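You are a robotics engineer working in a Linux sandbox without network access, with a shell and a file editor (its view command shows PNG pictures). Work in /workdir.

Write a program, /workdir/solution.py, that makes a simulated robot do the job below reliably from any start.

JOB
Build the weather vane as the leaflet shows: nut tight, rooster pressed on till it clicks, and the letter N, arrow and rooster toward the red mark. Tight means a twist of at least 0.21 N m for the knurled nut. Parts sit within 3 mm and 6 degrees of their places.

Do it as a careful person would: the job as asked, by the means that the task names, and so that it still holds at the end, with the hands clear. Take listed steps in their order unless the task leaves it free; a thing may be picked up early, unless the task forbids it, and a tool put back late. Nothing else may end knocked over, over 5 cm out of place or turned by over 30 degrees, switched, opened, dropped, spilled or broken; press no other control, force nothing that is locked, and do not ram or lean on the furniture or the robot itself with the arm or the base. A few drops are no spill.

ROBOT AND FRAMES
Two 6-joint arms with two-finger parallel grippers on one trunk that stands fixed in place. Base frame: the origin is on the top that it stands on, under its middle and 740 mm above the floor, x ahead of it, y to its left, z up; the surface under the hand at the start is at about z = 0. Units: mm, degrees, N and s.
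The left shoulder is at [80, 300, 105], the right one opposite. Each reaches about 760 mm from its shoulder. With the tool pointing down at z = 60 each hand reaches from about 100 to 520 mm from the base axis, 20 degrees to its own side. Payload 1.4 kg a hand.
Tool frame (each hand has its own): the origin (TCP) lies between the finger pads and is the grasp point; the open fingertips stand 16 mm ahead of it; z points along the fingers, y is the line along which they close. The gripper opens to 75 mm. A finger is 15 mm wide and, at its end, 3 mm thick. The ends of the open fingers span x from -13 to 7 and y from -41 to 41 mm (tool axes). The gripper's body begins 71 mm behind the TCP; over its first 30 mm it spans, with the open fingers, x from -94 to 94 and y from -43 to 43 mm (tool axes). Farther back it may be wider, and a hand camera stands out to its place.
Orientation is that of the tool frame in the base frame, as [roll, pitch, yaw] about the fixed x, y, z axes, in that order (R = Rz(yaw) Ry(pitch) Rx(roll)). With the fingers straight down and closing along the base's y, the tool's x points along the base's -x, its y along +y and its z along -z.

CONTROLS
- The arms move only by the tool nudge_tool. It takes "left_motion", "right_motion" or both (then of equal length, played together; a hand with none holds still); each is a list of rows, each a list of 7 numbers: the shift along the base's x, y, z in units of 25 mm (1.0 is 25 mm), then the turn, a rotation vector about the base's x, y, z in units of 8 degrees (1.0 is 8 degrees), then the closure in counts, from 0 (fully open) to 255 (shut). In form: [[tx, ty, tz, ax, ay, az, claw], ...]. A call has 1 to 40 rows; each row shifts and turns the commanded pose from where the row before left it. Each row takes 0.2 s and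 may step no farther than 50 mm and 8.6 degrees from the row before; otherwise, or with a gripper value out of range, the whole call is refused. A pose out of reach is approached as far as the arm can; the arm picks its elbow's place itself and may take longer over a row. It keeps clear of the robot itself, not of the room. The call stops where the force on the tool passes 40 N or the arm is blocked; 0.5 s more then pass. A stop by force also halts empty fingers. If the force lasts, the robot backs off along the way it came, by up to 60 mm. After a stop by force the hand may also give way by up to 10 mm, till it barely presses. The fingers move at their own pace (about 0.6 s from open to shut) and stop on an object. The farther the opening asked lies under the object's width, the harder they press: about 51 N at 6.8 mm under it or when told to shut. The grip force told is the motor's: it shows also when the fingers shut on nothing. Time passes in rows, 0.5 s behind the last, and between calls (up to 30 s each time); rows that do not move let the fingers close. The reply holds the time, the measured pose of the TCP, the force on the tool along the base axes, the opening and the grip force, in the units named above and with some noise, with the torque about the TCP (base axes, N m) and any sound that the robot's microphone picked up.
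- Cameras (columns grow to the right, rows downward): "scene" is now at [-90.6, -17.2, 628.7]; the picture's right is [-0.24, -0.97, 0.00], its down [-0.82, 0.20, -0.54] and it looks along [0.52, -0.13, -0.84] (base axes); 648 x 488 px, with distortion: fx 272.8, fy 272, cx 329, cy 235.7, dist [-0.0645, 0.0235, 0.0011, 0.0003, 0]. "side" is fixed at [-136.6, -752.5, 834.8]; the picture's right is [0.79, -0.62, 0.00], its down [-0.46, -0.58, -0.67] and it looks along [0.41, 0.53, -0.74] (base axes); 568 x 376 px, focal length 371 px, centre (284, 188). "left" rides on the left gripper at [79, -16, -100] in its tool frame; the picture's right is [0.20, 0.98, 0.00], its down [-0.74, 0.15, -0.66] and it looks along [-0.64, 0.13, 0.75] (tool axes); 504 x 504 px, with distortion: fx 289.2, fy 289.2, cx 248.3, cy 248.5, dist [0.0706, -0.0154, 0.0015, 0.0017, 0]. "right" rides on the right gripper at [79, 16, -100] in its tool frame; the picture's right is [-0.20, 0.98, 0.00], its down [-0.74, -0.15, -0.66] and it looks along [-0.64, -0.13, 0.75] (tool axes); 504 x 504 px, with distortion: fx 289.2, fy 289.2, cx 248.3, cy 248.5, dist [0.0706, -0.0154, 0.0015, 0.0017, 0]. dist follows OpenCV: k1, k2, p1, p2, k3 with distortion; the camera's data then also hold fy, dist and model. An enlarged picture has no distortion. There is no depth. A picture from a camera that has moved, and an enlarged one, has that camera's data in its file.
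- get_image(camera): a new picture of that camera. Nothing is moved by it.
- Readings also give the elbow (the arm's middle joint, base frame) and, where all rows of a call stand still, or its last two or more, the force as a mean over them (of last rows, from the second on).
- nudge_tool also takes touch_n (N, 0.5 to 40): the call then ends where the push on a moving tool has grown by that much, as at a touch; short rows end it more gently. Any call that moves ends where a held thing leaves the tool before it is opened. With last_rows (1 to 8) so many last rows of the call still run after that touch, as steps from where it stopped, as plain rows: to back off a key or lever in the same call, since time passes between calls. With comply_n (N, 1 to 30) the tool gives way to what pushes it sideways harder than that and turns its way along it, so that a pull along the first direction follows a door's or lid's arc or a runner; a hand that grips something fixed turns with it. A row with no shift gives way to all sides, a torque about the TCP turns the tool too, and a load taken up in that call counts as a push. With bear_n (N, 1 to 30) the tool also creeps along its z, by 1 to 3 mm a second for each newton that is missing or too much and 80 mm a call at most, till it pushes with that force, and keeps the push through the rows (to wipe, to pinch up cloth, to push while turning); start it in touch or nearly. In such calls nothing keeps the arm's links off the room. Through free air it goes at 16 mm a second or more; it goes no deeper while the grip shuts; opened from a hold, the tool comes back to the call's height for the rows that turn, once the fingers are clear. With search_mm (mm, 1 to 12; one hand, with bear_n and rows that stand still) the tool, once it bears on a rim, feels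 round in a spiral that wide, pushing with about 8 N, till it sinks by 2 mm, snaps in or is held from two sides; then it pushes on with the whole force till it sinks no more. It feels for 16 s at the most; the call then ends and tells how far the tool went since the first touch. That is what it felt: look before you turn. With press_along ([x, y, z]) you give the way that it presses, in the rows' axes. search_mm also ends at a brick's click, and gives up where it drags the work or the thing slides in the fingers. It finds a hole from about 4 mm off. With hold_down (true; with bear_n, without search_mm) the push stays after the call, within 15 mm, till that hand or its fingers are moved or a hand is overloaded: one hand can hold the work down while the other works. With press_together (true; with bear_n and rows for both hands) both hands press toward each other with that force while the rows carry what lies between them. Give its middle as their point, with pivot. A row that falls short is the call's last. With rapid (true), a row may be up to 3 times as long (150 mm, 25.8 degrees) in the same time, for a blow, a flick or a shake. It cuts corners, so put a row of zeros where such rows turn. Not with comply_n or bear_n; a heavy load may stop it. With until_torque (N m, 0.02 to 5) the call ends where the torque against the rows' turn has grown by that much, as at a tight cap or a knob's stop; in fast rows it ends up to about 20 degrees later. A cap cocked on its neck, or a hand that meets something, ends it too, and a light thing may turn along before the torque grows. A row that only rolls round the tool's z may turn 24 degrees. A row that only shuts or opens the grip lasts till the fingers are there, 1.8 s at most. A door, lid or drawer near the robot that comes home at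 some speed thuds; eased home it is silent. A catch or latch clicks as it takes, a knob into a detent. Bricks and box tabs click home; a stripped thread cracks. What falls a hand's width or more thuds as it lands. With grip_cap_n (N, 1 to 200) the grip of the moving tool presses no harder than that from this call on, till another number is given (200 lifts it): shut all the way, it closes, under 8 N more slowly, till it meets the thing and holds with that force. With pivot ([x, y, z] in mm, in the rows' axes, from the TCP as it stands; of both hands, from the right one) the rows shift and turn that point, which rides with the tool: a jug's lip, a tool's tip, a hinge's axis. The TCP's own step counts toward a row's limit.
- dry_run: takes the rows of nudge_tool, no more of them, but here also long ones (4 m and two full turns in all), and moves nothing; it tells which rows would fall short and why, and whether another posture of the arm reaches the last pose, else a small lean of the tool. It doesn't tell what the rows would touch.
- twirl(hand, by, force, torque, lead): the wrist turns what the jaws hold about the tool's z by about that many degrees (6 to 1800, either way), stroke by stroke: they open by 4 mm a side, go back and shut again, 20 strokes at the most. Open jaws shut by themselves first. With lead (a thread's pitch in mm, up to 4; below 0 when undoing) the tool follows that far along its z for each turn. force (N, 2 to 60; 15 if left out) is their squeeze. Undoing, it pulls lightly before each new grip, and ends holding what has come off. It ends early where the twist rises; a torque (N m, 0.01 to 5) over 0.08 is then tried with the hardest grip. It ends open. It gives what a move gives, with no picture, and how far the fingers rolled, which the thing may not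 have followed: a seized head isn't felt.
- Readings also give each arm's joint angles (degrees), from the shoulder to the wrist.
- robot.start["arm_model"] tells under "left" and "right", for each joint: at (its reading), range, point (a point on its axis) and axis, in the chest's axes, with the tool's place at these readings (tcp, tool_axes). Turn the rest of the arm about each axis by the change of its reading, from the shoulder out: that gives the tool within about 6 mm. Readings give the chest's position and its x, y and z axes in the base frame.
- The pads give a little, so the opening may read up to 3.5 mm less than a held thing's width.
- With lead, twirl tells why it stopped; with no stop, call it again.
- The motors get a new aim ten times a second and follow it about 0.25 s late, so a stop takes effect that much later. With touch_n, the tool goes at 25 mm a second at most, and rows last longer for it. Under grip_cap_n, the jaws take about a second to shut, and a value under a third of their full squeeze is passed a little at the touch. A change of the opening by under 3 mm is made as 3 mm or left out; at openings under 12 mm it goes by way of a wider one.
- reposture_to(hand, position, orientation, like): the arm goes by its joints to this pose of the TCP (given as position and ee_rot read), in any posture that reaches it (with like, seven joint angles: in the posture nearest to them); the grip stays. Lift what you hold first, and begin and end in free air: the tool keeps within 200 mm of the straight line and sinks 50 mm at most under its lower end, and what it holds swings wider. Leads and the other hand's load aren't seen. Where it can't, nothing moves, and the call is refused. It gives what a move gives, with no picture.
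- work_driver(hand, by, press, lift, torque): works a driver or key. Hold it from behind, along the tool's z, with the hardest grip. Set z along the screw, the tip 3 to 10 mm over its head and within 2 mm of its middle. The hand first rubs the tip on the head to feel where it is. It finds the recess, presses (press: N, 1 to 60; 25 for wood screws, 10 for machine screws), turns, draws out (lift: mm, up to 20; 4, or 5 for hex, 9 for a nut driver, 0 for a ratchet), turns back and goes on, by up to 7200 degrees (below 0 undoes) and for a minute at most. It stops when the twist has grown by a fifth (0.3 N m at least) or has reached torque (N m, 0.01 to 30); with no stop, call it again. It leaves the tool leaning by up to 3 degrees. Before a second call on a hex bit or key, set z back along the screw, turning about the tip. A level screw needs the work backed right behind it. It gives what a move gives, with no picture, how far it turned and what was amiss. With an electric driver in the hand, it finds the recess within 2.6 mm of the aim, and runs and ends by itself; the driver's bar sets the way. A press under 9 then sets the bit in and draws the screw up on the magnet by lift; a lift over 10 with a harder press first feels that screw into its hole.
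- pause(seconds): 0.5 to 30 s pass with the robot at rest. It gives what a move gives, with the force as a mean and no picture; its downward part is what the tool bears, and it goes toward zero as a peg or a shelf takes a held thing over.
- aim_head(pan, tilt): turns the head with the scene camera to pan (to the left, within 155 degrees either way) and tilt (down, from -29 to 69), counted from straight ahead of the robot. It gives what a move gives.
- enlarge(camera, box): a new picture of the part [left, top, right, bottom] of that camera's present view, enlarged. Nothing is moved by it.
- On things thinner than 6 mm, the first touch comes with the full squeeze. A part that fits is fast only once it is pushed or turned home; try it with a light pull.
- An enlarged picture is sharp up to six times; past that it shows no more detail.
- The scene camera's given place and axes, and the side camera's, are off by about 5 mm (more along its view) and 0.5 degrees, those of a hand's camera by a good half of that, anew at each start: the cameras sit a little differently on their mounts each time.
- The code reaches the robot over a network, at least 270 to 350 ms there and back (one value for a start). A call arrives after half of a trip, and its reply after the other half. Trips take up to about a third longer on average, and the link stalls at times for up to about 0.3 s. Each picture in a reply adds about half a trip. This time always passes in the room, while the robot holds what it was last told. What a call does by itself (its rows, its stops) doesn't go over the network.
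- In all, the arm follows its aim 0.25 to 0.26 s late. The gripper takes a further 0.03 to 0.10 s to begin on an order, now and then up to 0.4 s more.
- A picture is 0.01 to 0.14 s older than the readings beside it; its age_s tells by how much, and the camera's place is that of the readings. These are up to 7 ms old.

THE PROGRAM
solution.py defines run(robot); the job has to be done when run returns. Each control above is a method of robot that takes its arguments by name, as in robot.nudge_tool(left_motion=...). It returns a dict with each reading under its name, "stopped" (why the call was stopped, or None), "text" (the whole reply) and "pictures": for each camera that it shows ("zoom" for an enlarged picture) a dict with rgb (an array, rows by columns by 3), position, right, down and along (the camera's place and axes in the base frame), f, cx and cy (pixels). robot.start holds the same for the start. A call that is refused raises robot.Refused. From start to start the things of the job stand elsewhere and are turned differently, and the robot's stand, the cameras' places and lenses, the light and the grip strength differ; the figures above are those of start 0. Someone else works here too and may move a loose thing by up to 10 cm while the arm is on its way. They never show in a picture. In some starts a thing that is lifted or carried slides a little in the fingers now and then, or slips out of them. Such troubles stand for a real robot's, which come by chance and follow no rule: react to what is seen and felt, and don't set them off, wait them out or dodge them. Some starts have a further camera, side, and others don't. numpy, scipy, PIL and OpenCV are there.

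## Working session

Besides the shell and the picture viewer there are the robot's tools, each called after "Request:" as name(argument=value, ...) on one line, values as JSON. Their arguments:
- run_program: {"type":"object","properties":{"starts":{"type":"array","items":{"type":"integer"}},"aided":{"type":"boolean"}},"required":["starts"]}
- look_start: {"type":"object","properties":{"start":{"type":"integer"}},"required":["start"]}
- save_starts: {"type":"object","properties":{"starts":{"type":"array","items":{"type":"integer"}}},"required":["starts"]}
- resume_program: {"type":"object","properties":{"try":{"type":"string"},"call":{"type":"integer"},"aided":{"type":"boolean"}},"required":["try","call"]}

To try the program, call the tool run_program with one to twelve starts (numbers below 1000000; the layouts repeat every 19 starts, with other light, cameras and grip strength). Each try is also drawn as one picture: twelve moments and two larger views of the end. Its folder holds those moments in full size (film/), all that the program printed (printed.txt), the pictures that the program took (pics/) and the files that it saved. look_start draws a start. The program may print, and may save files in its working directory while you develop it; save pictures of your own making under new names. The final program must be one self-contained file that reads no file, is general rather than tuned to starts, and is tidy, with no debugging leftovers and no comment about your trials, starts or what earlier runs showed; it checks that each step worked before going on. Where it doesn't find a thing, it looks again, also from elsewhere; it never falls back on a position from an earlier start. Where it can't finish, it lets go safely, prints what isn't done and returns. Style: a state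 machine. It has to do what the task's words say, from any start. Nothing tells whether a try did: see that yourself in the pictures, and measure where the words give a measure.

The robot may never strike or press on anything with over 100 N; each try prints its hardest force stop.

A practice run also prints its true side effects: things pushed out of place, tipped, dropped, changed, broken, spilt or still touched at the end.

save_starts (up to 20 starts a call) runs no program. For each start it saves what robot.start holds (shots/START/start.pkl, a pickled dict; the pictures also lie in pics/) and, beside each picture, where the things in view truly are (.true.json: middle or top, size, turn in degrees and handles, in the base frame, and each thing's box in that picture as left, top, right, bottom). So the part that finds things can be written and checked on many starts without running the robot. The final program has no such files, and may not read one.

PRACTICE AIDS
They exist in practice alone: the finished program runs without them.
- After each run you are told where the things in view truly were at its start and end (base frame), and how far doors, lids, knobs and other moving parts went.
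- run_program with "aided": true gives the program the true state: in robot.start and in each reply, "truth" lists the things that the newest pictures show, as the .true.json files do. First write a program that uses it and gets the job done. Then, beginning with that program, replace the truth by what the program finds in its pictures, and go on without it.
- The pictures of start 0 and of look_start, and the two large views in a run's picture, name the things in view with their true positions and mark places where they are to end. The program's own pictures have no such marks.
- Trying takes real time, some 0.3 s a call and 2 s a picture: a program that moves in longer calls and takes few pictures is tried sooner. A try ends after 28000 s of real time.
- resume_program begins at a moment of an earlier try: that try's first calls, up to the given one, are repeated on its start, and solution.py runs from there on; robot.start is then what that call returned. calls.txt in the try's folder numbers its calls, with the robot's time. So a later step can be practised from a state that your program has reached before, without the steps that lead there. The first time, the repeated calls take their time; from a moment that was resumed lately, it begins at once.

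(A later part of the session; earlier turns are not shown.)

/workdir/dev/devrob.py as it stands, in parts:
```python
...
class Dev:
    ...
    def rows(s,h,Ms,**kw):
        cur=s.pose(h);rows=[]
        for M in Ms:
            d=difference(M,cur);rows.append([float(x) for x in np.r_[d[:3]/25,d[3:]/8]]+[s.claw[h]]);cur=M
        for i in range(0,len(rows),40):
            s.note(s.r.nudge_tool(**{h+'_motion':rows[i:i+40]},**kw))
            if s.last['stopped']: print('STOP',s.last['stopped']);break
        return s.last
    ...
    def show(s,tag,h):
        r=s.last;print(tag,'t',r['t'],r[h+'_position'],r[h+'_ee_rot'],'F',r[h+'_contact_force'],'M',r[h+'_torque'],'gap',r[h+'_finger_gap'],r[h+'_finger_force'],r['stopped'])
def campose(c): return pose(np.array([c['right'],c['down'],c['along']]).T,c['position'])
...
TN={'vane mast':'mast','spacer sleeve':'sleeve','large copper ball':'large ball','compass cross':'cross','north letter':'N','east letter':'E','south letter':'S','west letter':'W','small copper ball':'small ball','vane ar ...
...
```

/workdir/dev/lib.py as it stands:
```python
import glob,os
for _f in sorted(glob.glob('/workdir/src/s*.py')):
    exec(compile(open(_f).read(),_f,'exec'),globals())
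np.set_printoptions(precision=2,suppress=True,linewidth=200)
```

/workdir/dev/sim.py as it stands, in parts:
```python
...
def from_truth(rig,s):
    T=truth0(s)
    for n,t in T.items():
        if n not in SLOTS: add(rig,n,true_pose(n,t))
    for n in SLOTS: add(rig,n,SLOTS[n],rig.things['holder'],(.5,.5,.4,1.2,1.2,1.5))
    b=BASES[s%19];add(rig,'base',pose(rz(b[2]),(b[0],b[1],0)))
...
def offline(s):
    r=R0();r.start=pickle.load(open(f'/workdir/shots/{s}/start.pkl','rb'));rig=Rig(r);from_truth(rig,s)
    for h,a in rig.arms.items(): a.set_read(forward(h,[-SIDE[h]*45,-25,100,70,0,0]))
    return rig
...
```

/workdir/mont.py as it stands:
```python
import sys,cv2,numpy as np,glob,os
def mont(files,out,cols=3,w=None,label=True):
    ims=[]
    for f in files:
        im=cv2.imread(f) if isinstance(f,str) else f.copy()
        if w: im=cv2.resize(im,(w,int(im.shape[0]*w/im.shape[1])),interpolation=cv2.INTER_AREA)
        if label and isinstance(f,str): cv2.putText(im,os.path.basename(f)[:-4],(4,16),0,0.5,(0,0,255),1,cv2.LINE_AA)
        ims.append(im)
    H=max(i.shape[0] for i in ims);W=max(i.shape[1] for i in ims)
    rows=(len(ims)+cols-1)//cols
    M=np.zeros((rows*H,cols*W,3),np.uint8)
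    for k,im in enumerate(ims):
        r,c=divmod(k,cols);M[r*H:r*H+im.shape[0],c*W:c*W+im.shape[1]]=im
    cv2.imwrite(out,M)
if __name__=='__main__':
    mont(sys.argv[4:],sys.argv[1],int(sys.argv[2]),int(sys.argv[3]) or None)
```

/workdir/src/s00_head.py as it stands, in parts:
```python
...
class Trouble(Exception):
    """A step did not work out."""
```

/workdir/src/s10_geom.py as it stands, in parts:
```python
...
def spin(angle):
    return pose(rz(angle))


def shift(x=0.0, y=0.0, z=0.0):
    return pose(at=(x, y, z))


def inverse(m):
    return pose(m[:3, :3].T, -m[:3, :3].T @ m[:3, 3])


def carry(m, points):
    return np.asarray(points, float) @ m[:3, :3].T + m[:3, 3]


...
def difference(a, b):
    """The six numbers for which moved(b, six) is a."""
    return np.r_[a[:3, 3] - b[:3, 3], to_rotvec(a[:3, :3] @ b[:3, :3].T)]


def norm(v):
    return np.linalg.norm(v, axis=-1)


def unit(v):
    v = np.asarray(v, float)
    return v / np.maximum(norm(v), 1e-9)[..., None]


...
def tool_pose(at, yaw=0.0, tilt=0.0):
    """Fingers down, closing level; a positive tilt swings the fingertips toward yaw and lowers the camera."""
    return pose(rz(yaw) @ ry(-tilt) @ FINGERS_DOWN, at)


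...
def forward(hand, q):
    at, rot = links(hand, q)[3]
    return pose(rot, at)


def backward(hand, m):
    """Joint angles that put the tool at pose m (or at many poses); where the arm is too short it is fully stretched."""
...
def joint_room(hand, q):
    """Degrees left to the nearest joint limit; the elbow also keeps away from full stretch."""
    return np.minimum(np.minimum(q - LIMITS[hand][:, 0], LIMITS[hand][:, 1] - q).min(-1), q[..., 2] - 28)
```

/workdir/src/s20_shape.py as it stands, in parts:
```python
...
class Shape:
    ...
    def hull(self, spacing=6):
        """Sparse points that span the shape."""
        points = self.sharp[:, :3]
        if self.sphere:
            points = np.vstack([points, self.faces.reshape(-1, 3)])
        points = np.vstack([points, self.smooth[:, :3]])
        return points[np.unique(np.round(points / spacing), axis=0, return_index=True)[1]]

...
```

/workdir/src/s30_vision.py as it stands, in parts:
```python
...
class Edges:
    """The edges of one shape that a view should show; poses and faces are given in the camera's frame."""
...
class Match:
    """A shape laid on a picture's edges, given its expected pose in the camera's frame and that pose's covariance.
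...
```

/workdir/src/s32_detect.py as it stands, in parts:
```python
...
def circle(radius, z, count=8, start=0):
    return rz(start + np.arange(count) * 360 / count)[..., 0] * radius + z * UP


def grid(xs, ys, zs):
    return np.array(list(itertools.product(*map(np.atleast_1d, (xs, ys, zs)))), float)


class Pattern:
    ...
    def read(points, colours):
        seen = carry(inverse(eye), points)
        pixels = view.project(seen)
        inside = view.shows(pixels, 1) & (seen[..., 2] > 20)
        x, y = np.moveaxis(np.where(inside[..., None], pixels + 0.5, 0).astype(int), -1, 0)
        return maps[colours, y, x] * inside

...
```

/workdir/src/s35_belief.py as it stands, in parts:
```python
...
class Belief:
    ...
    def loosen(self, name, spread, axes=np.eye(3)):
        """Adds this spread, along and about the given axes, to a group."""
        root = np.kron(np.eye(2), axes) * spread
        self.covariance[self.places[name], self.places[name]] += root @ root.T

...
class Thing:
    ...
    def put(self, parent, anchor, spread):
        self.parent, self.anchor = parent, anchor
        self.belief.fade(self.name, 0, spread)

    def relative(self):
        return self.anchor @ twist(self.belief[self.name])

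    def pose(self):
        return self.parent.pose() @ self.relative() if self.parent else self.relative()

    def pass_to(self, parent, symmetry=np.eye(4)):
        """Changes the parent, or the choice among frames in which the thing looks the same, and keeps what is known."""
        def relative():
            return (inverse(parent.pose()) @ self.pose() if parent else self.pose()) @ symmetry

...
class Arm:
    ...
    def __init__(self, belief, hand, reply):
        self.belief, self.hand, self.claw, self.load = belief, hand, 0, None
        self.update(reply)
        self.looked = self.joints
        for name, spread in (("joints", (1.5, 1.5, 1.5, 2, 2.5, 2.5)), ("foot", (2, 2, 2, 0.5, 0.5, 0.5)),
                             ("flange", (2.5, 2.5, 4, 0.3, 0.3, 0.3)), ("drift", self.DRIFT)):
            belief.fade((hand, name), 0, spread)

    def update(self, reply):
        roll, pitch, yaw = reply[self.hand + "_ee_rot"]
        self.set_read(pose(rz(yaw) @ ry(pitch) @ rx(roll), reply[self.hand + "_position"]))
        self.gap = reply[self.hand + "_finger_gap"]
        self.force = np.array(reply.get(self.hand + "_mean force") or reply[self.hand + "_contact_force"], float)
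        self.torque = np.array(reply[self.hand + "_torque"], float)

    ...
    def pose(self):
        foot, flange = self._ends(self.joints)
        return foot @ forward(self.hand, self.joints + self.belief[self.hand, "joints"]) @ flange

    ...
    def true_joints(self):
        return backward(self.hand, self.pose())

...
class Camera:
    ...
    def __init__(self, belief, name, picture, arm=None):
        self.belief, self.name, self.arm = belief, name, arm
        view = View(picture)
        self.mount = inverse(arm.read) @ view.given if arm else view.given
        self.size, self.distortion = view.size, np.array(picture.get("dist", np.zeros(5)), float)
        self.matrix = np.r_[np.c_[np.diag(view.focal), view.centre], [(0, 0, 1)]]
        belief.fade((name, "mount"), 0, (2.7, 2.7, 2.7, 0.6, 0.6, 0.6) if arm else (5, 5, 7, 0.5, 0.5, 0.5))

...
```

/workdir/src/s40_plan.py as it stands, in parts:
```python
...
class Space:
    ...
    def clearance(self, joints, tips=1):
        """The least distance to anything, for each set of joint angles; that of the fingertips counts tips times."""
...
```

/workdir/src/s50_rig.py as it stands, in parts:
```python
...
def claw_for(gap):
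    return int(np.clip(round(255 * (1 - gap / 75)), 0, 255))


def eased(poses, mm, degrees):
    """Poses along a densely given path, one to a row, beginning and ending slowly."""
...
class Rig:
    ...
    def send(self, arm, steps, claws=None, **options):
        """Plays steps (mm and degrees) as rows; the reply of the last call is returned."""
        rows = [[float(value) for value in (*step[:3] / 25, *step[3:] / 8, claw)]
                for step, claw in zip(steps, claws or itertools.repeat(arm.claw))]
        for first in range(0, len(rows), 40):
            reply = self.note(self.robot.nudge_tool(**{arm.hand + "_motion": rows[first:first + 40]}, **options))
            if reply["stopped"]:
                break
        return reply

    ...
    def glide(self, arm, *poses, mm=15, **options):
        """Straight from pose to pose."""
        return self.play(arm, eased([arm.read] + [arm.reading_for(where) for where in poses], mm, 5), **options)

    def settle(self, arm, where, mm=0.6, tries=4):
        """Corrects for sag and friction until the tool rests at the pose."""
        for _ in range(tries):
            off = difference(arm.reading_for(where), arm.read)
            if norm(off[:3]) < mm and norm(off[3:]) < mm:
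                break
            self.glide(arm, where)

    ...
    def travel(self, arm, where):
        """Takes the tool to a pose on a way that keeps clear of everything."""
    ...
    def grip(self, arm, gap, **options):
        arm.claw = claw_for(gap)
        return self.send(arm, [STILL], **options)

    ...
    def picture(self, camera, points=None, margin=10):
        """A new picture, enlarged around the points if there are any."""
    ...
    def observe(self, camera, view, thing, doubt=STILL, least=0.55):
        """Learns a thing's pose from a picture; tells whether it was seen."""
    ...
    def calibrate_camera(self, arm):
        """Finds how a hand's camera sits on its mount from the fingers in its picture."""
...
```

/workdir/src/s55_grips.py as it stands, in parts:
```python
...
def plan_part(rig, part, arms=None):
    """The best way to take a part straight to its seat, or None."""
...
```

```bash
cd /workdir && cat > src/s60_skills.py <<'E'
# ---------------------------------------------------------------- skills

SLID = np.array([2.5, 0.5, 2.5, 1.5, 4, 1.5])  # how far a thing may slide between the fingers, in the tool's axes
NUDGED = np.array([4, 4, 0.5, 1, 1, 4])


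def park(rig, arm, swings=(40, 55, 25, 70, 10)):
    """Folds the arm up at its own side."""
    options = np.array([(-SIDE[arm.hand] * swing, -25, 100, 70, 0, 0) for swing in swings], float)
    joints = options[np.argmax(np.minimum(rig.space(arm, loaded=True).clearance(options), 50))]
    if np.abs(arm.true_joints() - joints).max() > 8:
        rig.travel(arm, forward(arm.hand, joints))


def viewpoint(rig, arm, point, wishes):
    """A free tool pose, as close as can be to the wished (yaw from the arm, tilt, distance), whose camera shows the point."""
    seat = rig.cameras[arm.hand].seat()
    bearing = np.arctan2(*(point - SHOULDER[arm.hand])[1::-1]) / DEG
    changes = grid((0, -20, 20, -45, 45), (0, -12, 12, -25, 25, 40), (0, 50, 110, 180))
    poses = []
    for yaw, tilt, distance in wishes + changes[np.argsort(norm(changes / (20, 12, 50)), kind="stable")]:
        where = tool_pose((0, 0, 0), bearing + yaw, tilt)
        poses.append(shift(*point - carry(where @ seat, unit((0, -0.3, 1)) * distance)) @ where)
    joints = backward(arm.hand, np.array(poses))
    space = rig.space(arm, extra=[LOW_THINGS], loaded=True)
    return next((poses[k] for k in np.flatnonzero(joint_room(arm.hand, joints) > 8) if space.clearance(joints[k])[0] > 35), None)


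def look(rig, camera, doubts, around=None, margin=8):
    """One enlarged picture of some things, each with its doubt; returns those that were seen."""
    if around is None:
        around = np.vstack([carry(thing.pose(), thing.shape.hull()) for thing in doubts])
    view = rig.picture(camera, around, margin)
    return [thing for thing, doubt in doubts.items() if rig.observe(camera, view, thing, doubt)]


def calibrate(rig, arm):
    """Learns an arm's errors by looking at the base from several sides."""
    base, seen = rig.things["base"], 0
    for wish in ((0, 15, 260), (-55, 15, 230), (0, 45, 220), (55, 15, 230), (0, -10, 230)):
        where = viewpoint(rig, arm, base.pose()[:3, 3], wish)
        if where is not None:
            rig.travel(arm, where)
            if not arm.calibrated:
                arm.calibrated = rig.calibrate_camera(arm)
            seen += len(look(rig, rig.cameras[arm.hand], {base: STILL}, margin=15 if seen else 50))
    if seen < 2:
        raise Trouble(f"the {arm.hand} hand's camera did not find the base")


def pick(rig, part, plan):
    arm, thing, hold = plan.arm, rig.things[part.name], plan.hold
    camera = rig.cameras[arm.hand]
    thing.pass_to(thing.parent, spin(plan.side))
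    arm.claw = claw_for(hold.opening)
    rig.travel(arm, thing.pose() @ hold.tool @ STANDOFF)
    for back in (20, 0):
        if not look(rig, camera, {thing: NUDGED}, margin=12):
            raise Trouble(f"the {part.name} is not where it was")
        rig.glide(arm, thing.pose() @ hold.tool @ shift(z=-back), mm=12)
    rig.settle(arm, thing.pose() @ hold.tool)
    rig.grip(arm, 0)
    if abs(arm.gap - hold.width + 1.5) > 3.5:
        raise Trouble(f"the fingers missed the {part.name}")
    thing.pass_to(arm)
    arm.load = thing
    rig.belief.loosen(thing.name, (0.5, 1.5, 0.5, 1, 1, 1), thing.anchor[:3, :3].T)
    rig.glide(arm, shift(z=part.pull + 8) @ arm.pose(), mm=10)
    if not look(rig, camera, {thing: SLID}):
        raise Trouble(f"the {part.name} is not in the hand")


def goal_of(rig, part, plan, rise):
    """The tool's pose when the held part is this far above its seat."""
    goal = rig.things[part.host].pose() @ part.seat @ spin(plan.turn) @ shift(z=rise)
    return goal @ inverse(plan.arm.load.relative())


def bearers(thing):
    """The thing and all that it rests on, from below."""
    return bearers(thing.parent) + [thing] if thing else []


def line_up(rig, part, plan):
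    arm, thing, host = plan.arm, rig.things[part.name], rig.things[part.host]
    rig.travel(arm, goal_of(rig, part, plan, part.entry + 14))
    doubts = {**{below: STILL for below in bearers(host)[-2:]}, thing: SLID}
    for cameras in ((arm.hand, "scene"), (arm.hand,), (arm.hand,)):
        mouth = carry(host.pose() @ part.seat, (0, 0, part.entry if part.host == "mast" else 0))
        around = np.vstack([mouth + grid((-25, 25), (-25, 25), -35), carry(thing.pose(), thing.shape.hull())])
        for name in cameras:
            look(rig, rig.cameras[name], doubts, around)
        off = difference(goal_of(rig, part, plan, part.entry + 5), arm.pose())
        if norm(off[:2]) < 0.6 and abs(off[2]) < 2 and norm(off[3:]) < 1:
            break
        rig.settle(arm, goal_of(rig, part, plan, part.entry + 5))


def let_go(rig, part, plan):
    arm, thing = plan.arm, rig.things[part.name]
    rig.grip(arm, plan.hold.width + 14)
    thing.put(rig.things[part.host], part.seat @ spin(plan.turn), (0.5, 0.5, 0.7, 1.2, 1.2, 2.5))
    arm.load = None
    rig.glide(arm, arm.pose() @ shift(z=-45))


E
sed -i 's/self.belief, self.hand, self.claw, self.load = belief, hand, 0, None/self.belief, self.hand, self.claw, self.load, self.calibrated = belief, hand, 0, None, False/' src/s35_belief.py
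cat > dev/harness.py <<'E'
"""Logging, overlays and checkpoints for practice runs."""
from sim import *
import lib,sys,os
class Proxy:
    def __init__(s,robot,n=0): s.r=robot;s.n=n;s.start=robot.start;s.Refused=robot.Refused;s.last=None;s.verbose=False;s.truth={}
    def __getattr__(s,name):
        def call(**kw):
            r=getattr(s.r,name)(**kw);s.n+=1
            for t in r.get('truth') or []: s.truth[TN.get(t['name'],t['name'])]=t
            if name=='nudge_tool':
                s.last=r;h='left' if 'left_motion' in kw else 'right';rows=np.array(kw[h+'_motion']);opt={k:v for k,v in kw.items() if 'motion' not in k}
                extra=r['text'].split('\n')
                extra=' | '.join(l for l in extra if not l.startswith(('left_','right_','t:','chest','head')))
                LOG('#%d t%.1f %s n%d d%s c%d %s -> p%s F%s M%s gap%.1f/%.0f %s'%(s.n,r['t'],h[0],len(rows),np.round(rows[:,:6].sum(0)*[25,25,25,8,8,8],1),rows[-1,6],opt or '',r[h+'_position'],r.get(h+'_mean force') or r[h+'_contact_force'],r[h+'_torque'],r[h+'_finger_gap'],r[h+'_finger_force'],extra))
            return r
        return call
def LOG(*a):
    with open('log.txt','a') as f: print(*a,file=f)
def overlay(view,shape,where,faces,col,im,k=1):
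    e=Edges(view,shape,where,faces,1500)
    for u in e.pixels:
        u=(u+0.5)*k-0.5;cv2.circle(im,(int(u[0]*16),int(u[1]*16)),7,col,-1,cv2.LINE_AA,4)
_M=lib.Match.__init__
CUR={'robot':None}
def _match(self,view,shape,expected,covariance,faces,*a,**k):
    t0=time.process_time();_M(self,view,shape,expected,covariance,faces,*a,**k)
    if CUR['robot'] is None: return
    name=next((n for n,s in SHAPES.items() if s is shape),'other');n=CUR['robot'].n
    if not hasattr(view,'im'): view.im=(255*(view.rgb[...,::-1]/255.)**0.75).astype(np.uint8)
    overlay(view,shape,self.pose,faces,(0,255,0) if self.found>0.55 else (0,0,255),view.im)
    os.makedirs('ov',exist_ok=True);cv2.imwrite('ov/%04d.jpg'%n,view.im,[1,90])
    LOG('   @%d %-10s found %.2f n%d off%s sd%s cpu%.1f'%(n,name,self.found,self.count,np.round(difference(self.pose,expected),1),np.round(np.sqrt(np.diag(covariance)),1),time.process_time()-t0))
lib.Match.__init__=_match
def begin(robot,n=0):
    p=CUR['robot']=Proxy(robot,n);return p
def checkpoint(rig,tag,**more):
    r=rig.robot;rig.robot=None
    pickle.dump((rig,r.n,more),open('ck_%s.pkl'%tag.replace(' ','_'),'wb'));rig.robot=r;LOG('== checkpoint',tag,'call',r.n);print('ck',tag,r.n,end='; ')
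def restore(robot,path):
    rig,n,more=pickle.load(open(path,'rb'));rig.robot=begin(robot,n)
    for t in rig.things.values(): t.shape=SHAPES[t.name]
    return rig,more
def which_start():
    return int(os.path.basename(os.getcwd()).split('start')[1].split('_')[0])
PART={p.name:p for p in PARTS}
E
cat > solution.py <<'E'
import sys;sys.path.insert(0,'/workdir/dev')
from harness import *
def run(robot):
    rig=Rig(begin(robot));from_truth(rig,which_start())
    for arm in rig.arms.values():
        rig.glide(arm,shift(z=30)@arm.pose());park(rig,arm)
    look(rig,rig.cameras['scene'],{rig.things['base']:STILL},margin=30)
    for h in ('left','right'):
        arm=rig.arms[h];calibrate(rig,arm);park(rig,arm)
        LOG(h,[rig.belief[h,k] for k in ('joints','foot','flange','mount')])
    checkpoint(rig,'cal')
    part=PART['mast'];plan=plan_part(rig,part);pick(rig,part,plan)
    checkpoint(rig,'picked',plan=plan)
    line_up(rig,part,plan)
    checkpoint(rig,'lined',plan=plan)
    arm=plan.arm
    for rise in (28,20,10,0,-3):
        rig.glide(arm,goal_of(rig,part,plan,rise),mm=5)
        LOG(rise,difference(arm.pose(),goal_of(rig,part,plan,0)))
    rig.glide(arm,goal_of(rig,part,plan,2),mm=5)
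    let_go(rig,part,plan)
    look(rig,rig.cameras[arm.hand],{rig.things['base']:STILL,rig.things['mast']:NUDGED})
    checkpoint(rig,'mast')
E
cd dev && python3 -c "
from harness import *
rig=offline(9)
for h in HANDS:
  for w in ((0, 15, 260), (-55, 15, 230), (0, 45, 220), (55, 15, 230), (0, -10, 230)):
    v=viewpoint(rig,rig.arms[h],rig.things['base'].pose()[:3,3],w);print(None if v is None else (v[:3,3],backward(h,v)))
print(len(eased([np.eye(4),shift(100)],15,5)),[m[0,3] for m in eased([np.eye(4),shift(10)],15,5)],[m[0,3] for m in eased([np.eye(4),shift(0)],15,5)])
"
```

```text
(array([ 340.11, -123.45,  124.84]), array([32.22,  8.54, 94.72, 61.74, -0.31, -1.17]))
(array([359.24, -76.78, 101.61]), array([ 36.79,  20.23,  84.85,  67.47, -13.05, -59.93]))
(array([ 302.01, -145.37,  105.31]), array([ 32.93, -17.08, 126.9 ,  37.19,  -1.05,  -1.61]))
(array([ 388.63, -139.8 ,  101.61]), array([25.92, 18.43, 87.28, 66.68, 12.97, 59.23]))
(array([ 378.05, -103.6 ,  108.5 ]), array([31.63, 31.5 , 67.71, 78.79, -0.02, -0.62]))
(array([353.26, -55.07, 124.59]), array([-50.45,  42.38,  45.74,  76.88,   0.16,   0.6 ]))
(array([372.95, -63.33, 101.35]), array([-49.25,  47.9 ,  41.43,  75.91,  -2.72, -10.23]))
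(array([302.66, -51.15, 105.27]), array([-58.85,  15.77,  93.93,  40.71,  15.32,  24.95]))
(array([297.21, -78.68, 121.87]), array([-61.31,  28.35,  70.31,  62.01,  19.22,  43.18]))
(array([367.28, -67.86, 101.35]), array([-50.13,  47.66,  41.89,  75.45,   0.08,   0.29]))
9 [np.float64(2.5), np.float64(7.5), np.float64(10.0)] [np.float64(0.0)]
```

Request:
run_program(starts=[9])

```text
start 9: the program ran to its end; ended at 110 s after 62 calls; force stops 0; side effects: none; picture: runs/007_start9/film.png
truly, at the start (base frame, mm): vane mast middle [366.0, 63.0, 115.0], turned -77.0 degrees; spacer sleeve middle [275.0, -77.0, 13.0], turned -78.0 degrees; large copper ball middle [307.0, -560.0, 25.0], turned -151.0 degrees; compass cross middle [288.0, -260.0, 12.0], turned 33.0 degrees; north letter middle [253.0, 149.0, 41.0], turned -77.0 degrees; east letter middle [281.0, 32.0, 41.0], turned -77.0 degrees; south letter middle [239.0, 207.0, 41.0], turned -77.0 degrees; west letter middle [267.0, 90.0, 41.0], turned -77.0 degrees; small copper ball middle [461.0, -396.0, 16.0], turned -63.0 degrees; vane arrow middle [491.0, 136.0, 23.0], turned 109.0 degrees; knurled nut middle [261.0, -434.0, 7.0], turned -79.0 degrees; copper rooster middle [334.0, 198.0, 70.0], turned -77.0 degrees; letter holder middle [304.0, 130.0, 22.0], turned -77.0 degrees; weather vane leaflet middle [670.0, -293.0, 133.0], turned -104.0 degrees; arrow stand middle [543.0, 85.0, 16.0], turned -71.0 degrees; porch watering can middle [740.0, 300.0, 151.0], turned -85.0 degrees
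truly, at the end (base frame, mm): vane mast middle [390.0, -100.0, 128.0], turned -90.0 degrees; spacer sleeve middle [275.0, -77.0, 13.0], turned -78.0 degrees; large copper ball middle [307.0, -560.0, 25.0], turned -151.0 degrees; compass cross middle [288.0, -260.0, 12.0], turned 33.0 degrees; north letter middle [252.0, 148.0, 41.0], turned -77.0 degrees; east letter middle [278.0, 31.0, 41.0], turned -77.0 degrees; south letter middle [239.0, 206.0, 41.0], turned -78.0 degrees; west letter middle [265.0, 90.0, 41.0], turned -77.0 degrees; small copper ball middle [461.0, -396.0, 16.0], turned -63.0 degrees; vane arrow middle [491.0, 136.0, 23.0], turned 109.0 degrees; knurled nut middle [261.0, -434.0, 7.0], turned -79.0 degrees; copper rooster middle [333.0, 196.0, 70.0], turned -77.0 degrees; letter holder middle [302.0, 128.0, 22.0], turned -78.0 degrees; arrow stand middle [543.0, 85.0, 16.0], turned -71.0 degrees; weather vane leaflet middle [670.0, -293.0, 133.0], turned -104.0 degrees
ck cal 29; ck picked 39; ck lined 53; ck mast 62;
```

```bash
cd /workdir/runs/007_start9 && cat log.txt | sed 's/  */ /g' | cut -c1-260
```

```text
#1 t1.7 r n5 d[ 0. 0. 30. 0. 0. 0.] c0 -> p[400.7, -297.6, 154.5] F[1.4, 0.5, 0.5] M[-0.01, -0.06, 0.01] gap75.1/0 right hand out of reach, approached as far as the arm can: row 5 (row 5: joint 4 at its end (1 is at the shoulder); short by 5.0 mm and 0.0 degre
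#2 t4.4 r n9 d[-163.5 -151.1 89.1 -11.5 -31.1 -40.1] c0 -> p[235.1, -447.7, 244.7] F[0.0, 0.9, -2.3] M[0.01, -0.02, 0.0] gap75.1/0 right joints allow a turn about the tool's z of: [130.0, -130.0]
#3 t6.1 l n5 d[-0. 0. 30. 0. 0. 0.] c0 -> p[397.5, 298.2, 153.5] F[-3.1, -0.2, -2.1] M[0.02, -0.01, 0.01] gap75.1/0 left hand out of reach, approached as far as the arm can: row 4 (row 4: joint 4 at its end (1 is at the shoulder); short by 5.0 mm and 0.0 degre
#4 t8.9 l n9 d[-160.3 150.5 90.1 12. -32.2 39.9] c0 -> p[236.8, 448.0, 243.6] F[1.7, 0.1, 2.3] M[0.0, 0.04, -0.02] gap75.1/0 left joints allow a turn about the tool's z of: [130.0, -130.0]
 @5 base found 0.71 n922 off[-0.3 -1.9 5.6 0.3 -0.4 0.1] sd[11.7 10.5 9.4 0.5 2.7 3. ] cpu0.1
#6 t16.0 l n27 d[ 116.5 -504.9 -119. 28.6 20.9 -90.4] c0 -> p[353.5, -56.2, 125.0] F[-4.6, 4.9, -3.3] M[-0.02, -0.06, 0.05] gap75.1/0 left joints allow a turn about the tool's z of: [120.0, -120.0]
 @7 other found 0.92 n240 off[-0.2 -0.2 -4.5 -0.1 0.2 0.5] sd[3. 3. 2.7 0.6 0.6 0.6] cpu0.1
 @8 base found 0.77 n500 off[ 9.3 -7.7 -9. 3.7 -1.4 1.2] sd[20.6 20.4 12.5 3. 2.9 2.8] cpu0.1
#9 t19.0 l n4 d[ 19.9 4.6 -20.7 1.8 2.7 -11.5] c0 -> p[373.1, -52.0, 104.4] F[2.8, -2.7, 1.9] M[0.04, 0.0, 0.03] gap75.1/0 left joints allow a turn about the tool's z of: [100.0, -130.0]
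 @10 base found 0.71 n495 off[-1.1 0.6 0.1 0.3 -0.3 -0.1] sd[1.1 1.2 1.6 0.3 0.3 0.3] cpu0.1
#11 t21.9 l n7 d[-71.4 13.9 -0.1 -11. -15.2 29. ] c0 -> p[301.8, -39.0, 103.5] F[1.5, -2.5, 0.9] M[0.03, 0.05, -0.06] gap75.1/0 left joints allow a turn about the tool's z of: [140.0, -90.0]
 @12 base found 0.68 n500 off[-2.8 2. 0.3 -0.7 -0.3 -0.1] sd[2.5 2.5 2.7 0.4 0.4 0.5] cpu0.1
#13 t24.9 l n7 d[ 30.3 -56.8 -10.5 3.6 4.4 35.7] c0 -> p[331.4, -94.7, 93.9] F[1.1, -2.6, 1.7] M[0.06, -0.01, -0.03] gap75.1/0 left joints allow a turn about the tool's z of: [40.0, -50.0]
 @14 base found 0.69 n920 off[-1.1 1.6 -0.2 -0.6 -0.4 -0.2] sd[2.4 2. 2.5 0.5 0.4 0.4] cpu0.1
#15 t28.4 l n10 d[ 34.6 36.4 11.7 0.6 15.6 -53.9] c0 -> p[366.7, -58.0, 105.4] F[-0.6, -0.6, -0.3] M[0.0, 0.02, -0.01] gap75.1/0 left joints allow a turn about the tool's z of: [120.0, -120.0]
 @16 base found 0.68 n495 off[ 0.6 0.1 0. 0.3 0.1 -0.1] sd[1.6 1.6 1.9 0.4 0.3 0.4] cpu0.1
#17 t34.6 l n23 d[-140.9 502.1 134.2 -21.3 -13.7 89.3] c0 -> p[225.9, 445.8, 241.0] F[1.1, 0.8, 0.7] M[0.05, 0.01, 0.05] gap75.1/0 left joints allow a turn about the tool's z of: [120.0, -130.0]
left [array([-0.32, -0.1 , -0.26, -3.17, 0.11, 1.96]), array([-1.01, 0.46, -0.73, 0.25, -0.07, -0.03]), array([ 1.34, -1.63, 2.92, -0.36, -0.01, -0.01]), array([-0.51, -0.06, 4.12, -0.08, 0.31, -0.2 ])]
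#18 t37.9 r n12 d[ 110.2 319.8 -120.1 1.7 17.8 69.7] c0 -> p[345.1, -129.0, 125.5] F[1.8, 1.5, 1.8] M[0.01, 0.01, -0.02] gap75.1/0 right joints allow a turn about the tool's z of: [120.0, -120.0]
 @19 other found 0.91 n240 off[ 1.5 -1.6 8. -0.1 -0.5 -0.3] sd[3. 3. 2.7 0.6 0.6 0.6] cpu0.1
 @20 base found 0.75 n487 off[16. 4.4 -3.3 -2.2 0.8 0.1] sd[17.9 19.3 11.7 3. 2.9 2.8] cpu0.1
#21 t41.9 r n9 d[ 16.6 58. -24.1 0.7 -1. -53.9] c0 -> p[361.8, -71.1, 100.6] F[1.0, -0.1, 0.4] M[-0.02, 0.03, 0.02] gap75.1/0 right joints allow a turn about the tool's z of: [50.0, -190.0]
 @22 base found 0.69 n911 off[-1. -1.2 -0.8 0.4 0.7 0.3] sd[3.1 2.7 2.9 0.6 0.5 0.6] cpu0.1
#23 t45.4 r n10 d[-58.3 -65.1 5.4 2.1 -21.3 53.6] c0 -> p[304.1, -136.1, 104.9] F[3.1, 1.5, 1.2] M[0.02, 0.05, 0.01] gap75.1/0 right joints allow a turn about the tool's z of: [120.0, -130.0]
 @24 base found 0.67 n496 off[ 2.1 4.9 -2.6 -0.7 -0.3 -0.5] sd[1.9 2.4 2.5 0.4 0.4 0.4] cpu0.1
#25 t48.9 r n10 d[ 80.4 6.8 -3.8 -18.4 10.2 54.4] c0 -> p[383.4, -129.6, 102.5] F[-2.5, -1.3, -0.6] M[-0.04, -0.04, -0.02] gap75.1/0 right joints allow a turn about the tool's z of: [180.0, -60.0]
 @26 base found 0.79 n867 off[ 1.4 -2. 0.8 0. 0.4 0.6] sd[2.2 1.9 2.3 0.5 0.4 0.4] cpu0.1
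#27 t52.5 r n10 d[ -5.7 35.5 2.3 -10.5 8.7 -54.7] c0 -> p[378.9, -93.3, 104.1] F[-2.1, -1.5, -1.8] M[0.03, 0.02, 0.03] gap75.1/0 right joints allow a turn about the tool's z of: [120.0, -120.0]
 @28 base found 0.87 n878 off[ 0.3 -1.2 0.6 0.3 0.2 0.1] sd[1.5 1.6 2. 0.3 0.3 0.4] cpu0.1
#29 t56.7 r n13 d[-132.4 -353.5 146.8 -2.1 -30.6 -70.5] c0 -> p[245.3, -447.5, 251.0] F[1.4, -0.7, 2.4] M[0.04, 0.07, -0.04] gap75.1/0 right joints allow a turn about the tool's z of: [130.0, -130.0]
right [array([-1.54, 0.1 , 0.7 , 1.67, -0.03, 0.29]), array([ 2.56, -0.45, -0.04, -0.06, -0.02, -0.17]), array([ 0.42, -1.26, -0.43, 0.03, 0.04, 0.01]), array([-1.96, 1.65, -7.43, 0.05, 0.17, 0.21])]
== checkpoint cal call 29
#30 t64.0 r n31 d[ 63. 515.6 -127.7 -22.4 -31.1 58.8] c119 -> p[308.1, 68.4, 125.1] F[-0.2, -0.1, 1.5] M[-0.05, 0.04, 0.04] gap40.0/0 right joints allow a turn about the tool's z of: [80.0, -150.0]
 @31 mast found 0.61 n391 off[-7.5 3.3 7.5 -1.3 -3.6 -0.7] sd[10.1 3.9 10.7 1.9 5.7 2. ] cpu0.1
#32 t66.8 r n6 d[ 37.3 1.1 -15.4 0.2 -1. -3.9] c119 -> p[344.6, 68.6, 107.3] F[-1.1, -2.9, 0.3] M[-0.02, 0.0, -0.01] gap40.0/0 right joints allow a turn about the tool's z of: [80.0, -150.0]
 @33 mast found 0.82 n242 off[-1.8 -3.6 10.7 1.2 3.3 0.9] sd[4. 1.5 4.2 1.4 3.9 1.4] cpu0.1
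#34 t69.4 r n5 d[29.4 3.2 -8.8 0. 0.4 3.7] c119 -> p[375.6, 71.8, 99.2] F[-0.9, -1.5, 0.0] M[0.01, -0.02, -0.04] gap40.0/0 right joints allow a turn about the tool's z of: [90.0, -150.0]
#35 t70.4 r n1 d[-0.7 0.7 0.6 -0.4 0.1 0.1] c119 -> p[374.7, 73.1, 99.8] F[-1.3, -3.2, -0.8] M[0.05, -0.04, 0.01] gap40.0/0 right joints allow a turn about the tool's z of: [90.0, -150.0]
#36 t71.5 r n1 d[ 0.2 -0.6 0. -0. -0. -0. ] c119 -> p[374.6, 72.7, 99.6] F[0.0, 0.8, 1.0] M[0.01, -0.04, 0.01] gap40.0/0 right joints allow a turn about the tool's z of: [90.0, -150.0]
#37 t73.0 r n1 d[0. 0. 0. 0. 0. 0.] c255 -> p[374.3, 73.5, 99.6] F[0.63, 0.75, 0.43] M[-0.05, 0.0, -0.01] gap9.2/55 right joints allow a turn about the tool's z of: [90.0, -150.0]
#38 t75.4 r n8 d[-0.2 -1. 50.3 -0. -0. 0. ] c255 -> p[372.7, 69.7, 142.7] F[0.3, -0.3, -2.5] M[0.05, -0.02, -0.01] gap9.2/55 right joints allow a turn about the tool's z of: [90.0, -150.0]
 @39 mast found 0.69 n201 off[-0.4 -0.7 -3.2 6.6 -4.2 -0.6] sd[1.7 2.6 2.9 4.1 2.7 1.9] cpu0.1
== checkpoint picked call 39
#40 t82.0 r n25 d[ 12.3 -161.2 15.1 5. -5.3 -13. ] c255 -> p[384.7, -91.1, 160.8] F[1.1, 3.3, -1.0] M[-0.02, 0.0, -0.02] gap9.2/55 right joints allow a turn about the tool's z of: [100.0, -140.0]
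 @41 base found 0.00 n0 off[0. 0. 0. 0. 0. 0.] sd[2.1 1.8 2.7 0.3 0.4 0.5] cpu0.0
 @41 mast found 0.67 n145 off[ 0.1 1.3 -2. -1.9 -0.6 -0.4] sd[0.7 2.5 2.6 4. 1.7 1.6] cpu0.1
 @42 base found 0.93 n180 off[ 0.3 -0.2 -3.5 -0.2 0. -0.1] sd[0.3 0.4 4.4 0.2 0.2 0.2] cpu0.0
 @42 mast found 0.25 n16 off[-1.2 -1. -1.6 5.8 2.9 -2.1] sd[2.1 3.3 4.8 3.9 1.9 1.8] cpu0.0
#43 t84.8 r n3 d[ 1.7 0.2 -11.9 0.4 0.6 0.1] c255 -> p[385.6, -91.4, 149.3] F[-0.5, -0.7, -1.0] M[-0.02, 0.0, -0.01] gap9.2/55 right joints allow a turn about the tool's z of: [100.0, -140.0]
#44 t85.9 r n1 d[ 1.5 0.8 0.5 -0. 0.1 0.2] c255 -> p[387.3, -90.5, 148.4] F[-0.8, -0.8, -2.8] M[-0.04, 0.01, -0.01] gap9.2/55 right joints allow a turn about the tool's z of: [100.0, -140.0]
#45 t87.0 r n1 d[-0.2 -0.1 1.4 -0. 0.1 0.2] c255 -> p[388.0, -90.5, 149.9] F[-1.4, 0.0, -2.0] M[0.07, -0.09, -0.01] gap9.2/55 right joints allow a turn about the tool's z of: [100.0, -140.0]
#46 t88.0 r n1 d[-0.9 -0.1 -0.1 -0.1 -0.2 -0.1] c255 -> p[387.3, -90.0, 149.9] F[0.2, 0.2, -3.0] M[0.03, -0.05, -0.02] gap9.2/55 right joints allow a turn about the tool's z of: [100.0, -140.0]
 @47 base found 0.92 n92 off[-2.6 2.9 1. -0.2 -0.2 -0.3] sd[2. 1.7 2.7 0.3 0.4 0.5] cpu0.1
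 @47 mast found 0.63 n158 off[-0.1 0.5 -0.8 -1.4 -1.5 -0.7] sd[0.7 2.5 2.6 4. 1.7 1.6] cpu0.1
#48 t89.8 r n1 d[-0.5 -3.2 1. -0.2 -0. -0.1] c255 -> p[386.6, -92.3, 151.1] F[1.4, 0.8, -1.2] M[-0.01, 0.02, -0.03] gap9.2/55 right joints allow a turn about the tool's z of: [100.0, -140.0]
#49 t90.9 r n1 d[ 1. -0.9 1. -0.2 0.1 0. ] c255 -> p[387.3, -93.4, 151.7] F[1.3, 1.5, -1.8] M[0.02, -0.04, -0.05] gap9.2/54 right joints allow a turn about the tool's z of: [100.0, -140.0]
 @50 base found 0.91 n74 off[-0.8 0.4 0.3 -0.2 -0.2 0.1] sd[0.4 0.8 0.7 0.2 0.3 0.2] cpu0.0
 @50 mast found 0.67 n164 off[-0. 0.9 -1.5 -1.7 -0.7 -0.4] sd[0.7 2.5 2.6 4. 1.7 1.6] cpu0.1
#51 t92.7 r n1 d[ 0.4 -0.7 -0.8 -0.1 0.5 0.3] c255 -> p[388.3, -95.4, 151.2] F[2.2, 2.4, -2.2] M[-0.01, -0.02, -0.01] gap9.2/55 right joints allow a turn about the tool's z of: [100.0, -140.0]
#52 t93.7 r n1 d[0.2 1.4 1. 0.1 0. 0.1] c255 -> p[388.4, -94.4, 151.5] F[-1.3, -1.3, -2.6] M[0.03, -0.03, 0.02] gap9.2/55 right joints allow a turn about the tool's z of: [100.0, -140.0]
#53 t94.8 r n1 d[0.1 0.4 0.7 0.1 0. 0. ] c255 -> p[388.7, -93.6, 152.4] F[-0.2, -0.7, -3.0] M[0.0, -0.03, 0.01] gap9.2/55 right joints allow a turn about the tool's z of: [100.0, -140.0]
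== checkpoint lined call 53
#54 t96.4 r n4 d[-0.1 -0.3 -9.3 0.2 0.1 0. ] c255 -> p[388.2, -94.1, 144.6] F[-0.5, -0.6, -1.3] M[-0.03, -0.02, 0.01] gap9.2/55 right joints allow a turn about the tool's z of: [100.0, -140.0]
28 [-0.34 -0.27 29.49 0.03 0.25 -0.15]
#55 t98.1 r n4 d[ 0.4 0.4 -9.5 -0. -0.3 0.1] c255 -> p[390.8, -93.4, 140.3] F[0.2, -1.0, 1.3] M[-0.03, -0.01, 0.0] gap9.2/55 right joints allow a turn about the tool's z of: [100.0, -140.0]
20 [ 2.4 0.41 25.12 0.82 -0.99 -0.48]
#56 t100.2 r n6 d[ -2.1 -0. -15.3 -0.9 1. 0.5] c255 -> p[392.7, -93.4, 132.1] F[-3.1, -1.8, 5.2] M[-0.11, 0.25, -0.05] gap9.2/56 right joints allow a turn about the tool's z of: [100.0, -140.0]
10 [ 4.34 0.23 16.98 0.87 -1.72 -0.77]
#57 t102.2 r n6 d[ -4. 0.2 -17.3 -0.9 1.7 0.8] c255 -> p[393.7, -92.1, 123.6] F[-0.6, -1.3, 8.3] M[-0.12, 0.23, -0.07] gap9.2/55 right joints allow a turn about the tool's z of: [100.0, -140.0]
0 [ 5.42 1.32 8.59 1.24 -2.37 -1.03]
#58 t104.1 r n5 d[ -5. -1. -11.8 -1.3 2.3 1.1] c255 -> p[394.1, -91.4, 120.4] F[3.3, -2.0, 5.6] M[-0.03, -0.05, -0.16] gap9.2/55 right joints allow a turn about the tool's z of: [100.0, -140.0]
-3 [ 5.72 1.93 5.38 1.44 -1.94 -0.38]
#59 t105.7 r n4 d[-5.4 -1.8 -3.5 -1.5 1.9 0.4] c255 -> p[393.1, -91.0, 119.3] F[9.1, -2.8, 3.6] M[0.08, -0.15, -0.02] gap9.2/55 right joints allow a turn about the tool's z of: [100.0, -140.0]
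#60 t107.0 r n1 d[0. 0. 0. 0. 0. 0.] c167 -> p[375.6, -95.3, 91.9] F[2.53, -0.48, 1.05] M[-0.01, -0.03, -0.04] gap26.2/0 right joints allow a turn about the tool's z of: [100.0, -140.0]
#61 t109.1 r n6 d[-40.5 -2.9 20.7 0.2 0.2 0. ] c167 -> p[333.8, -96.3, 111.4] F[1.1, -0.2, -1.2] M[0.02, -0.05, -0.02] gap26.2/0 right joints allow a turn about the tool's z of: [90.0, -150.0]
 @62 base found 0.82 n699 off[ 2.1 -1.2 1.2 0.4 -0.1 0. ] sd[0.8 0.9 1. 0.2 0.2 0.2] cpu0.0
 @62 mast found 0.83 n262 off[ 0.4 -2.3 4. 0.3 2.6 0.6] sd[4. 1.4 4. 1.7 4.6 1.9] cpu0.1
== checkpoint mast call 62
```

```bash
cd /workdir/runs/007_start9/ov && python3 /workdir/mont.py /workdir/v/a.png 4 480 0007.jpg 0019.jpg 0020.jpg 0031.jpg 0033.jpg 0039.jpg 0041.jpg 0042.jpg 0047.jpg 0062.jpg 0005.jpg 0014.jpg
```

```text
(no output)
```

View /workdir/v/a.png

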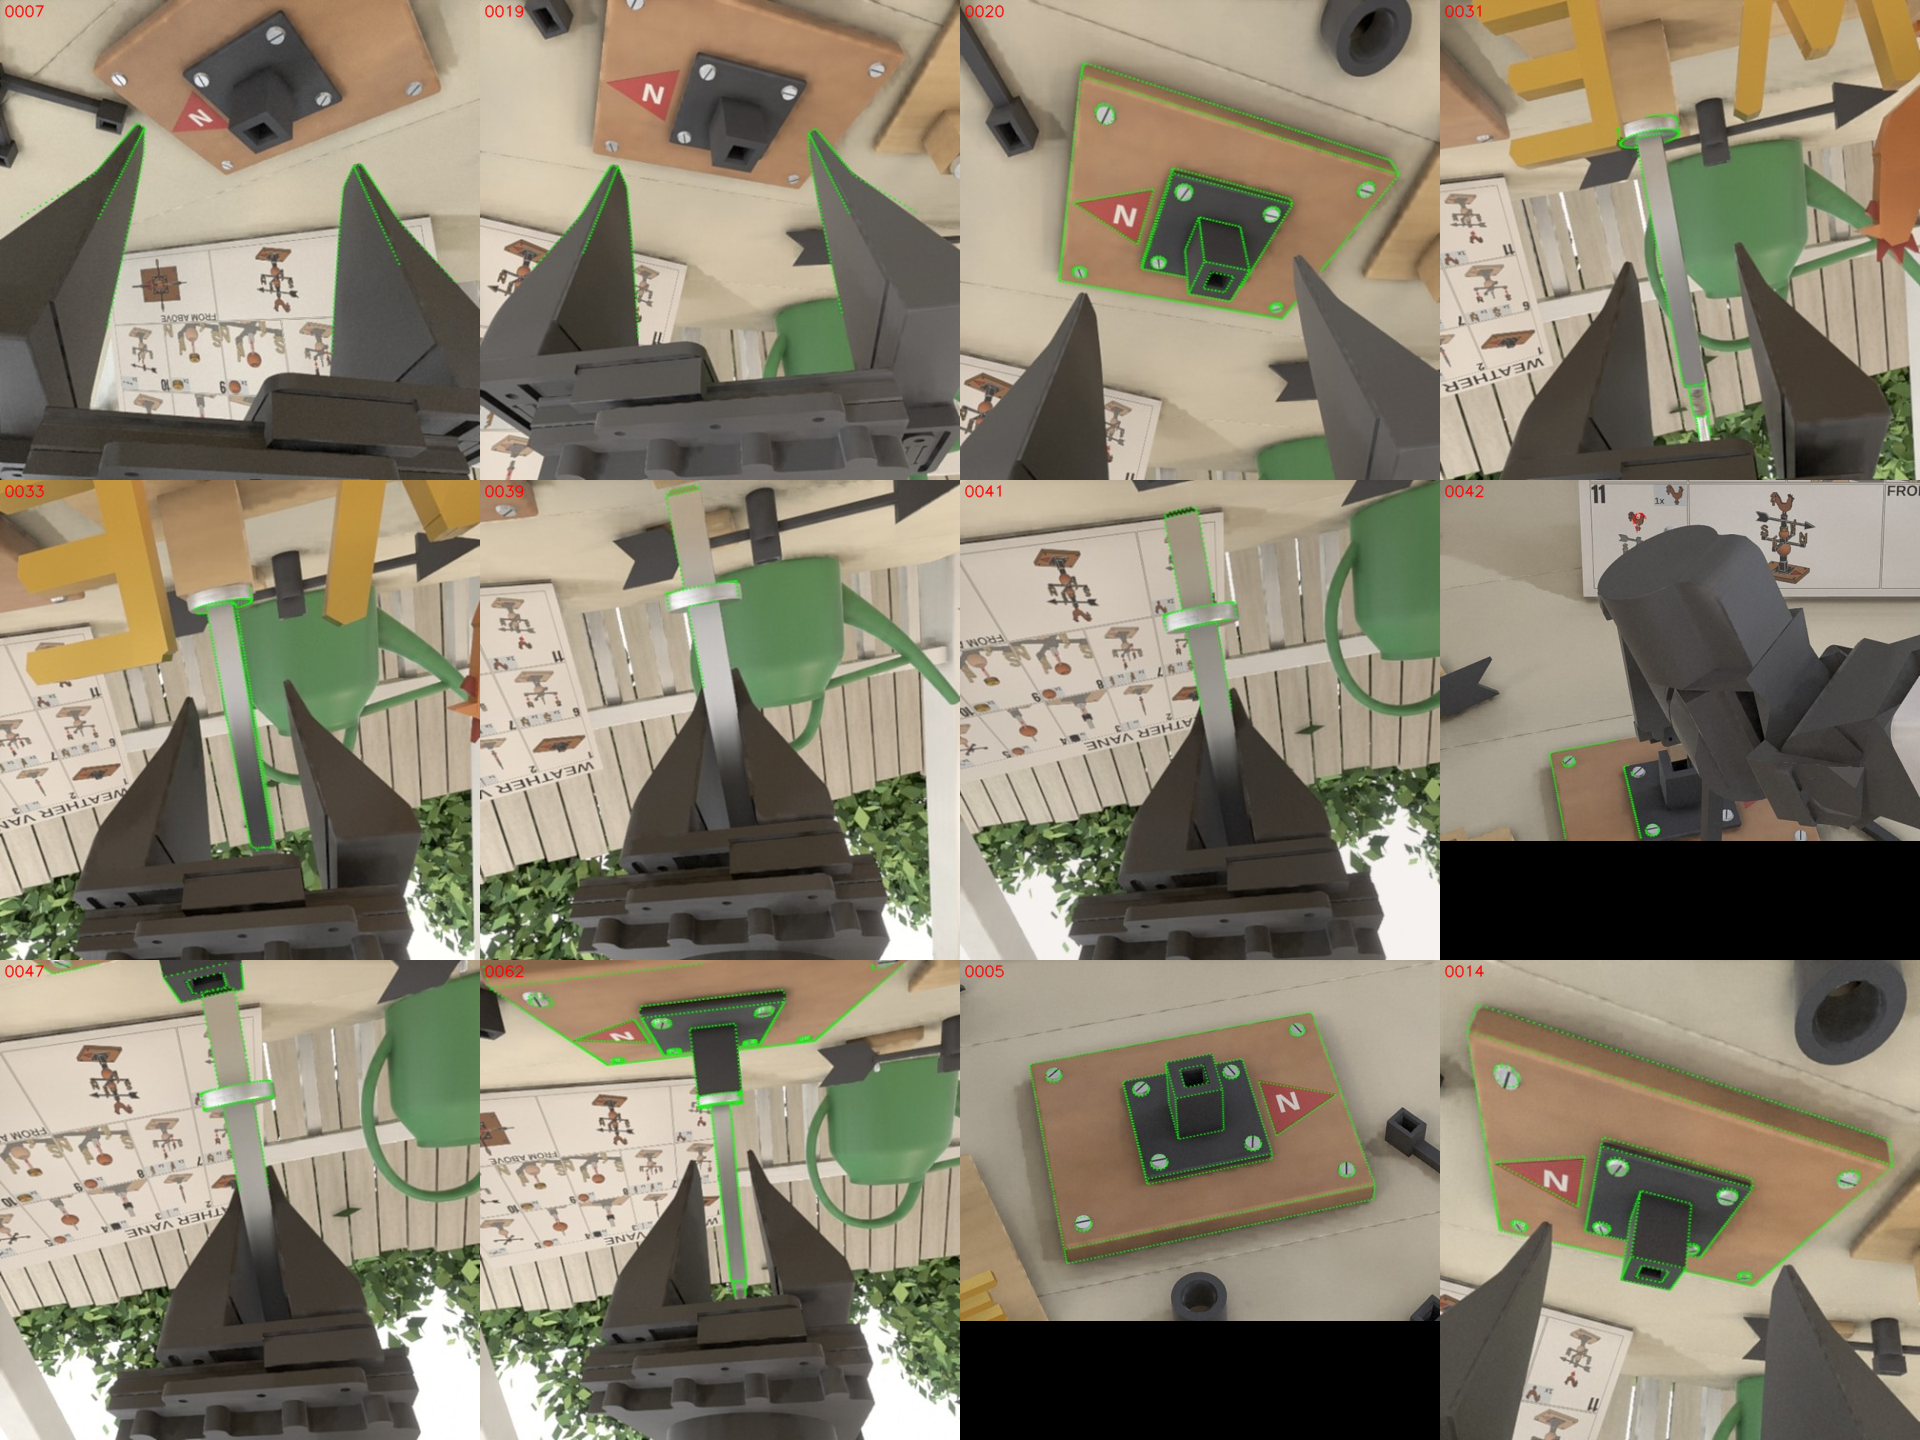

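```bash
cd /workdir
python3 - <<'E'
p='/workdir/dev/harness.py';s=open(p).read()
s=s.replace("if not l.startswith(('left_','right_','t:','chest','head'))","if not l.startswith(('left_','right_','t:','chest','head')) and 'joints allow' not in l")
s=s.replace("print(*a,file=f)","print(re.sub(' +',' ',' '.join(map(str,a))),file=f)").replace("import lib,sys,os","import lib,sys,os,re")
open(p,'w').write(s)
E
sed -i 's/(2.7, 2.7, 2.7, 0.6, 0.6, 0.6) if arm else (5, 5, 7,/(2.7, 2.7, 5, 0.5, 0.5, 0.5) if arm else (5, 5, 9,/' src/s35_belief.py
cat > solution.py <<'E'
import sys;sys.path.insert(0,'/workdir/dev')
from harness import *
def run(robot):
    rig,_=restore(robot,'/workdir/runs/007_start9/ck_cal.pkl')
    arm=rig.arms['right'];base=rig.things['base'];D=[]
    arm.claw=255
    P=carry(base.pose(),(0,-50,14))
    rig.travel(arm,tool_pose(P+(0,0,90),30,40))
    cmd=np.zeros(6)
    def go(steps,tag='',**o):
        nonlocal cmd
        r=rig.send(arm,steps,**o);cmd=cmd+np.sum(steps,0)
        D.append((tag,r['t'],cmd.copy(),arm.read.copy(),arm.force.copy(),arm.torque.copy()))
        print(tag,'t%.1f'%r['t'],'cmd',cmd[:3],'pos',difference(arm.read,ref),'F',arm.force,'M',arm.torque,r['stopped'] or '')
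    ref=arm.read
    for k in range(3): go([STILL]*(1+3*k),'rest')
    ref=arm.read
    for axis in (2,0):
        for d in (1,1,1,1,-1,-1,-1,-1,-1,-1,8,-6):
            go([np.eye(6)[axis]*d],'step%d'%axis)
            if abs(d)>2: go([STILL]*8,'wait')
    rig.glide(arm,tool_pose(P+(0,0,20),30,40));ref=arm.read;cmd=np.zeros(6)
    for k in range(6): go([np.eye(6)[2]*-3]*3+[STILL]*3,'press')
    go([np.eye(6)[2]*9]*6+[STILL]*3,'back')
    for n in (5,15,28):
        go([STILL]*15,'bear%d'%n,bear_n=n,press_along=[0,0,-1]);print(rig.robot.last['text'].split('\n')[-3:])
        go([STILL]*3,'after')
    go([np.eye(6)[2]*9]*6+[STILL]*3,'back')
    pickle.dump(D,open('D.pkl','wb'))
E
```

```text
(no output)
```

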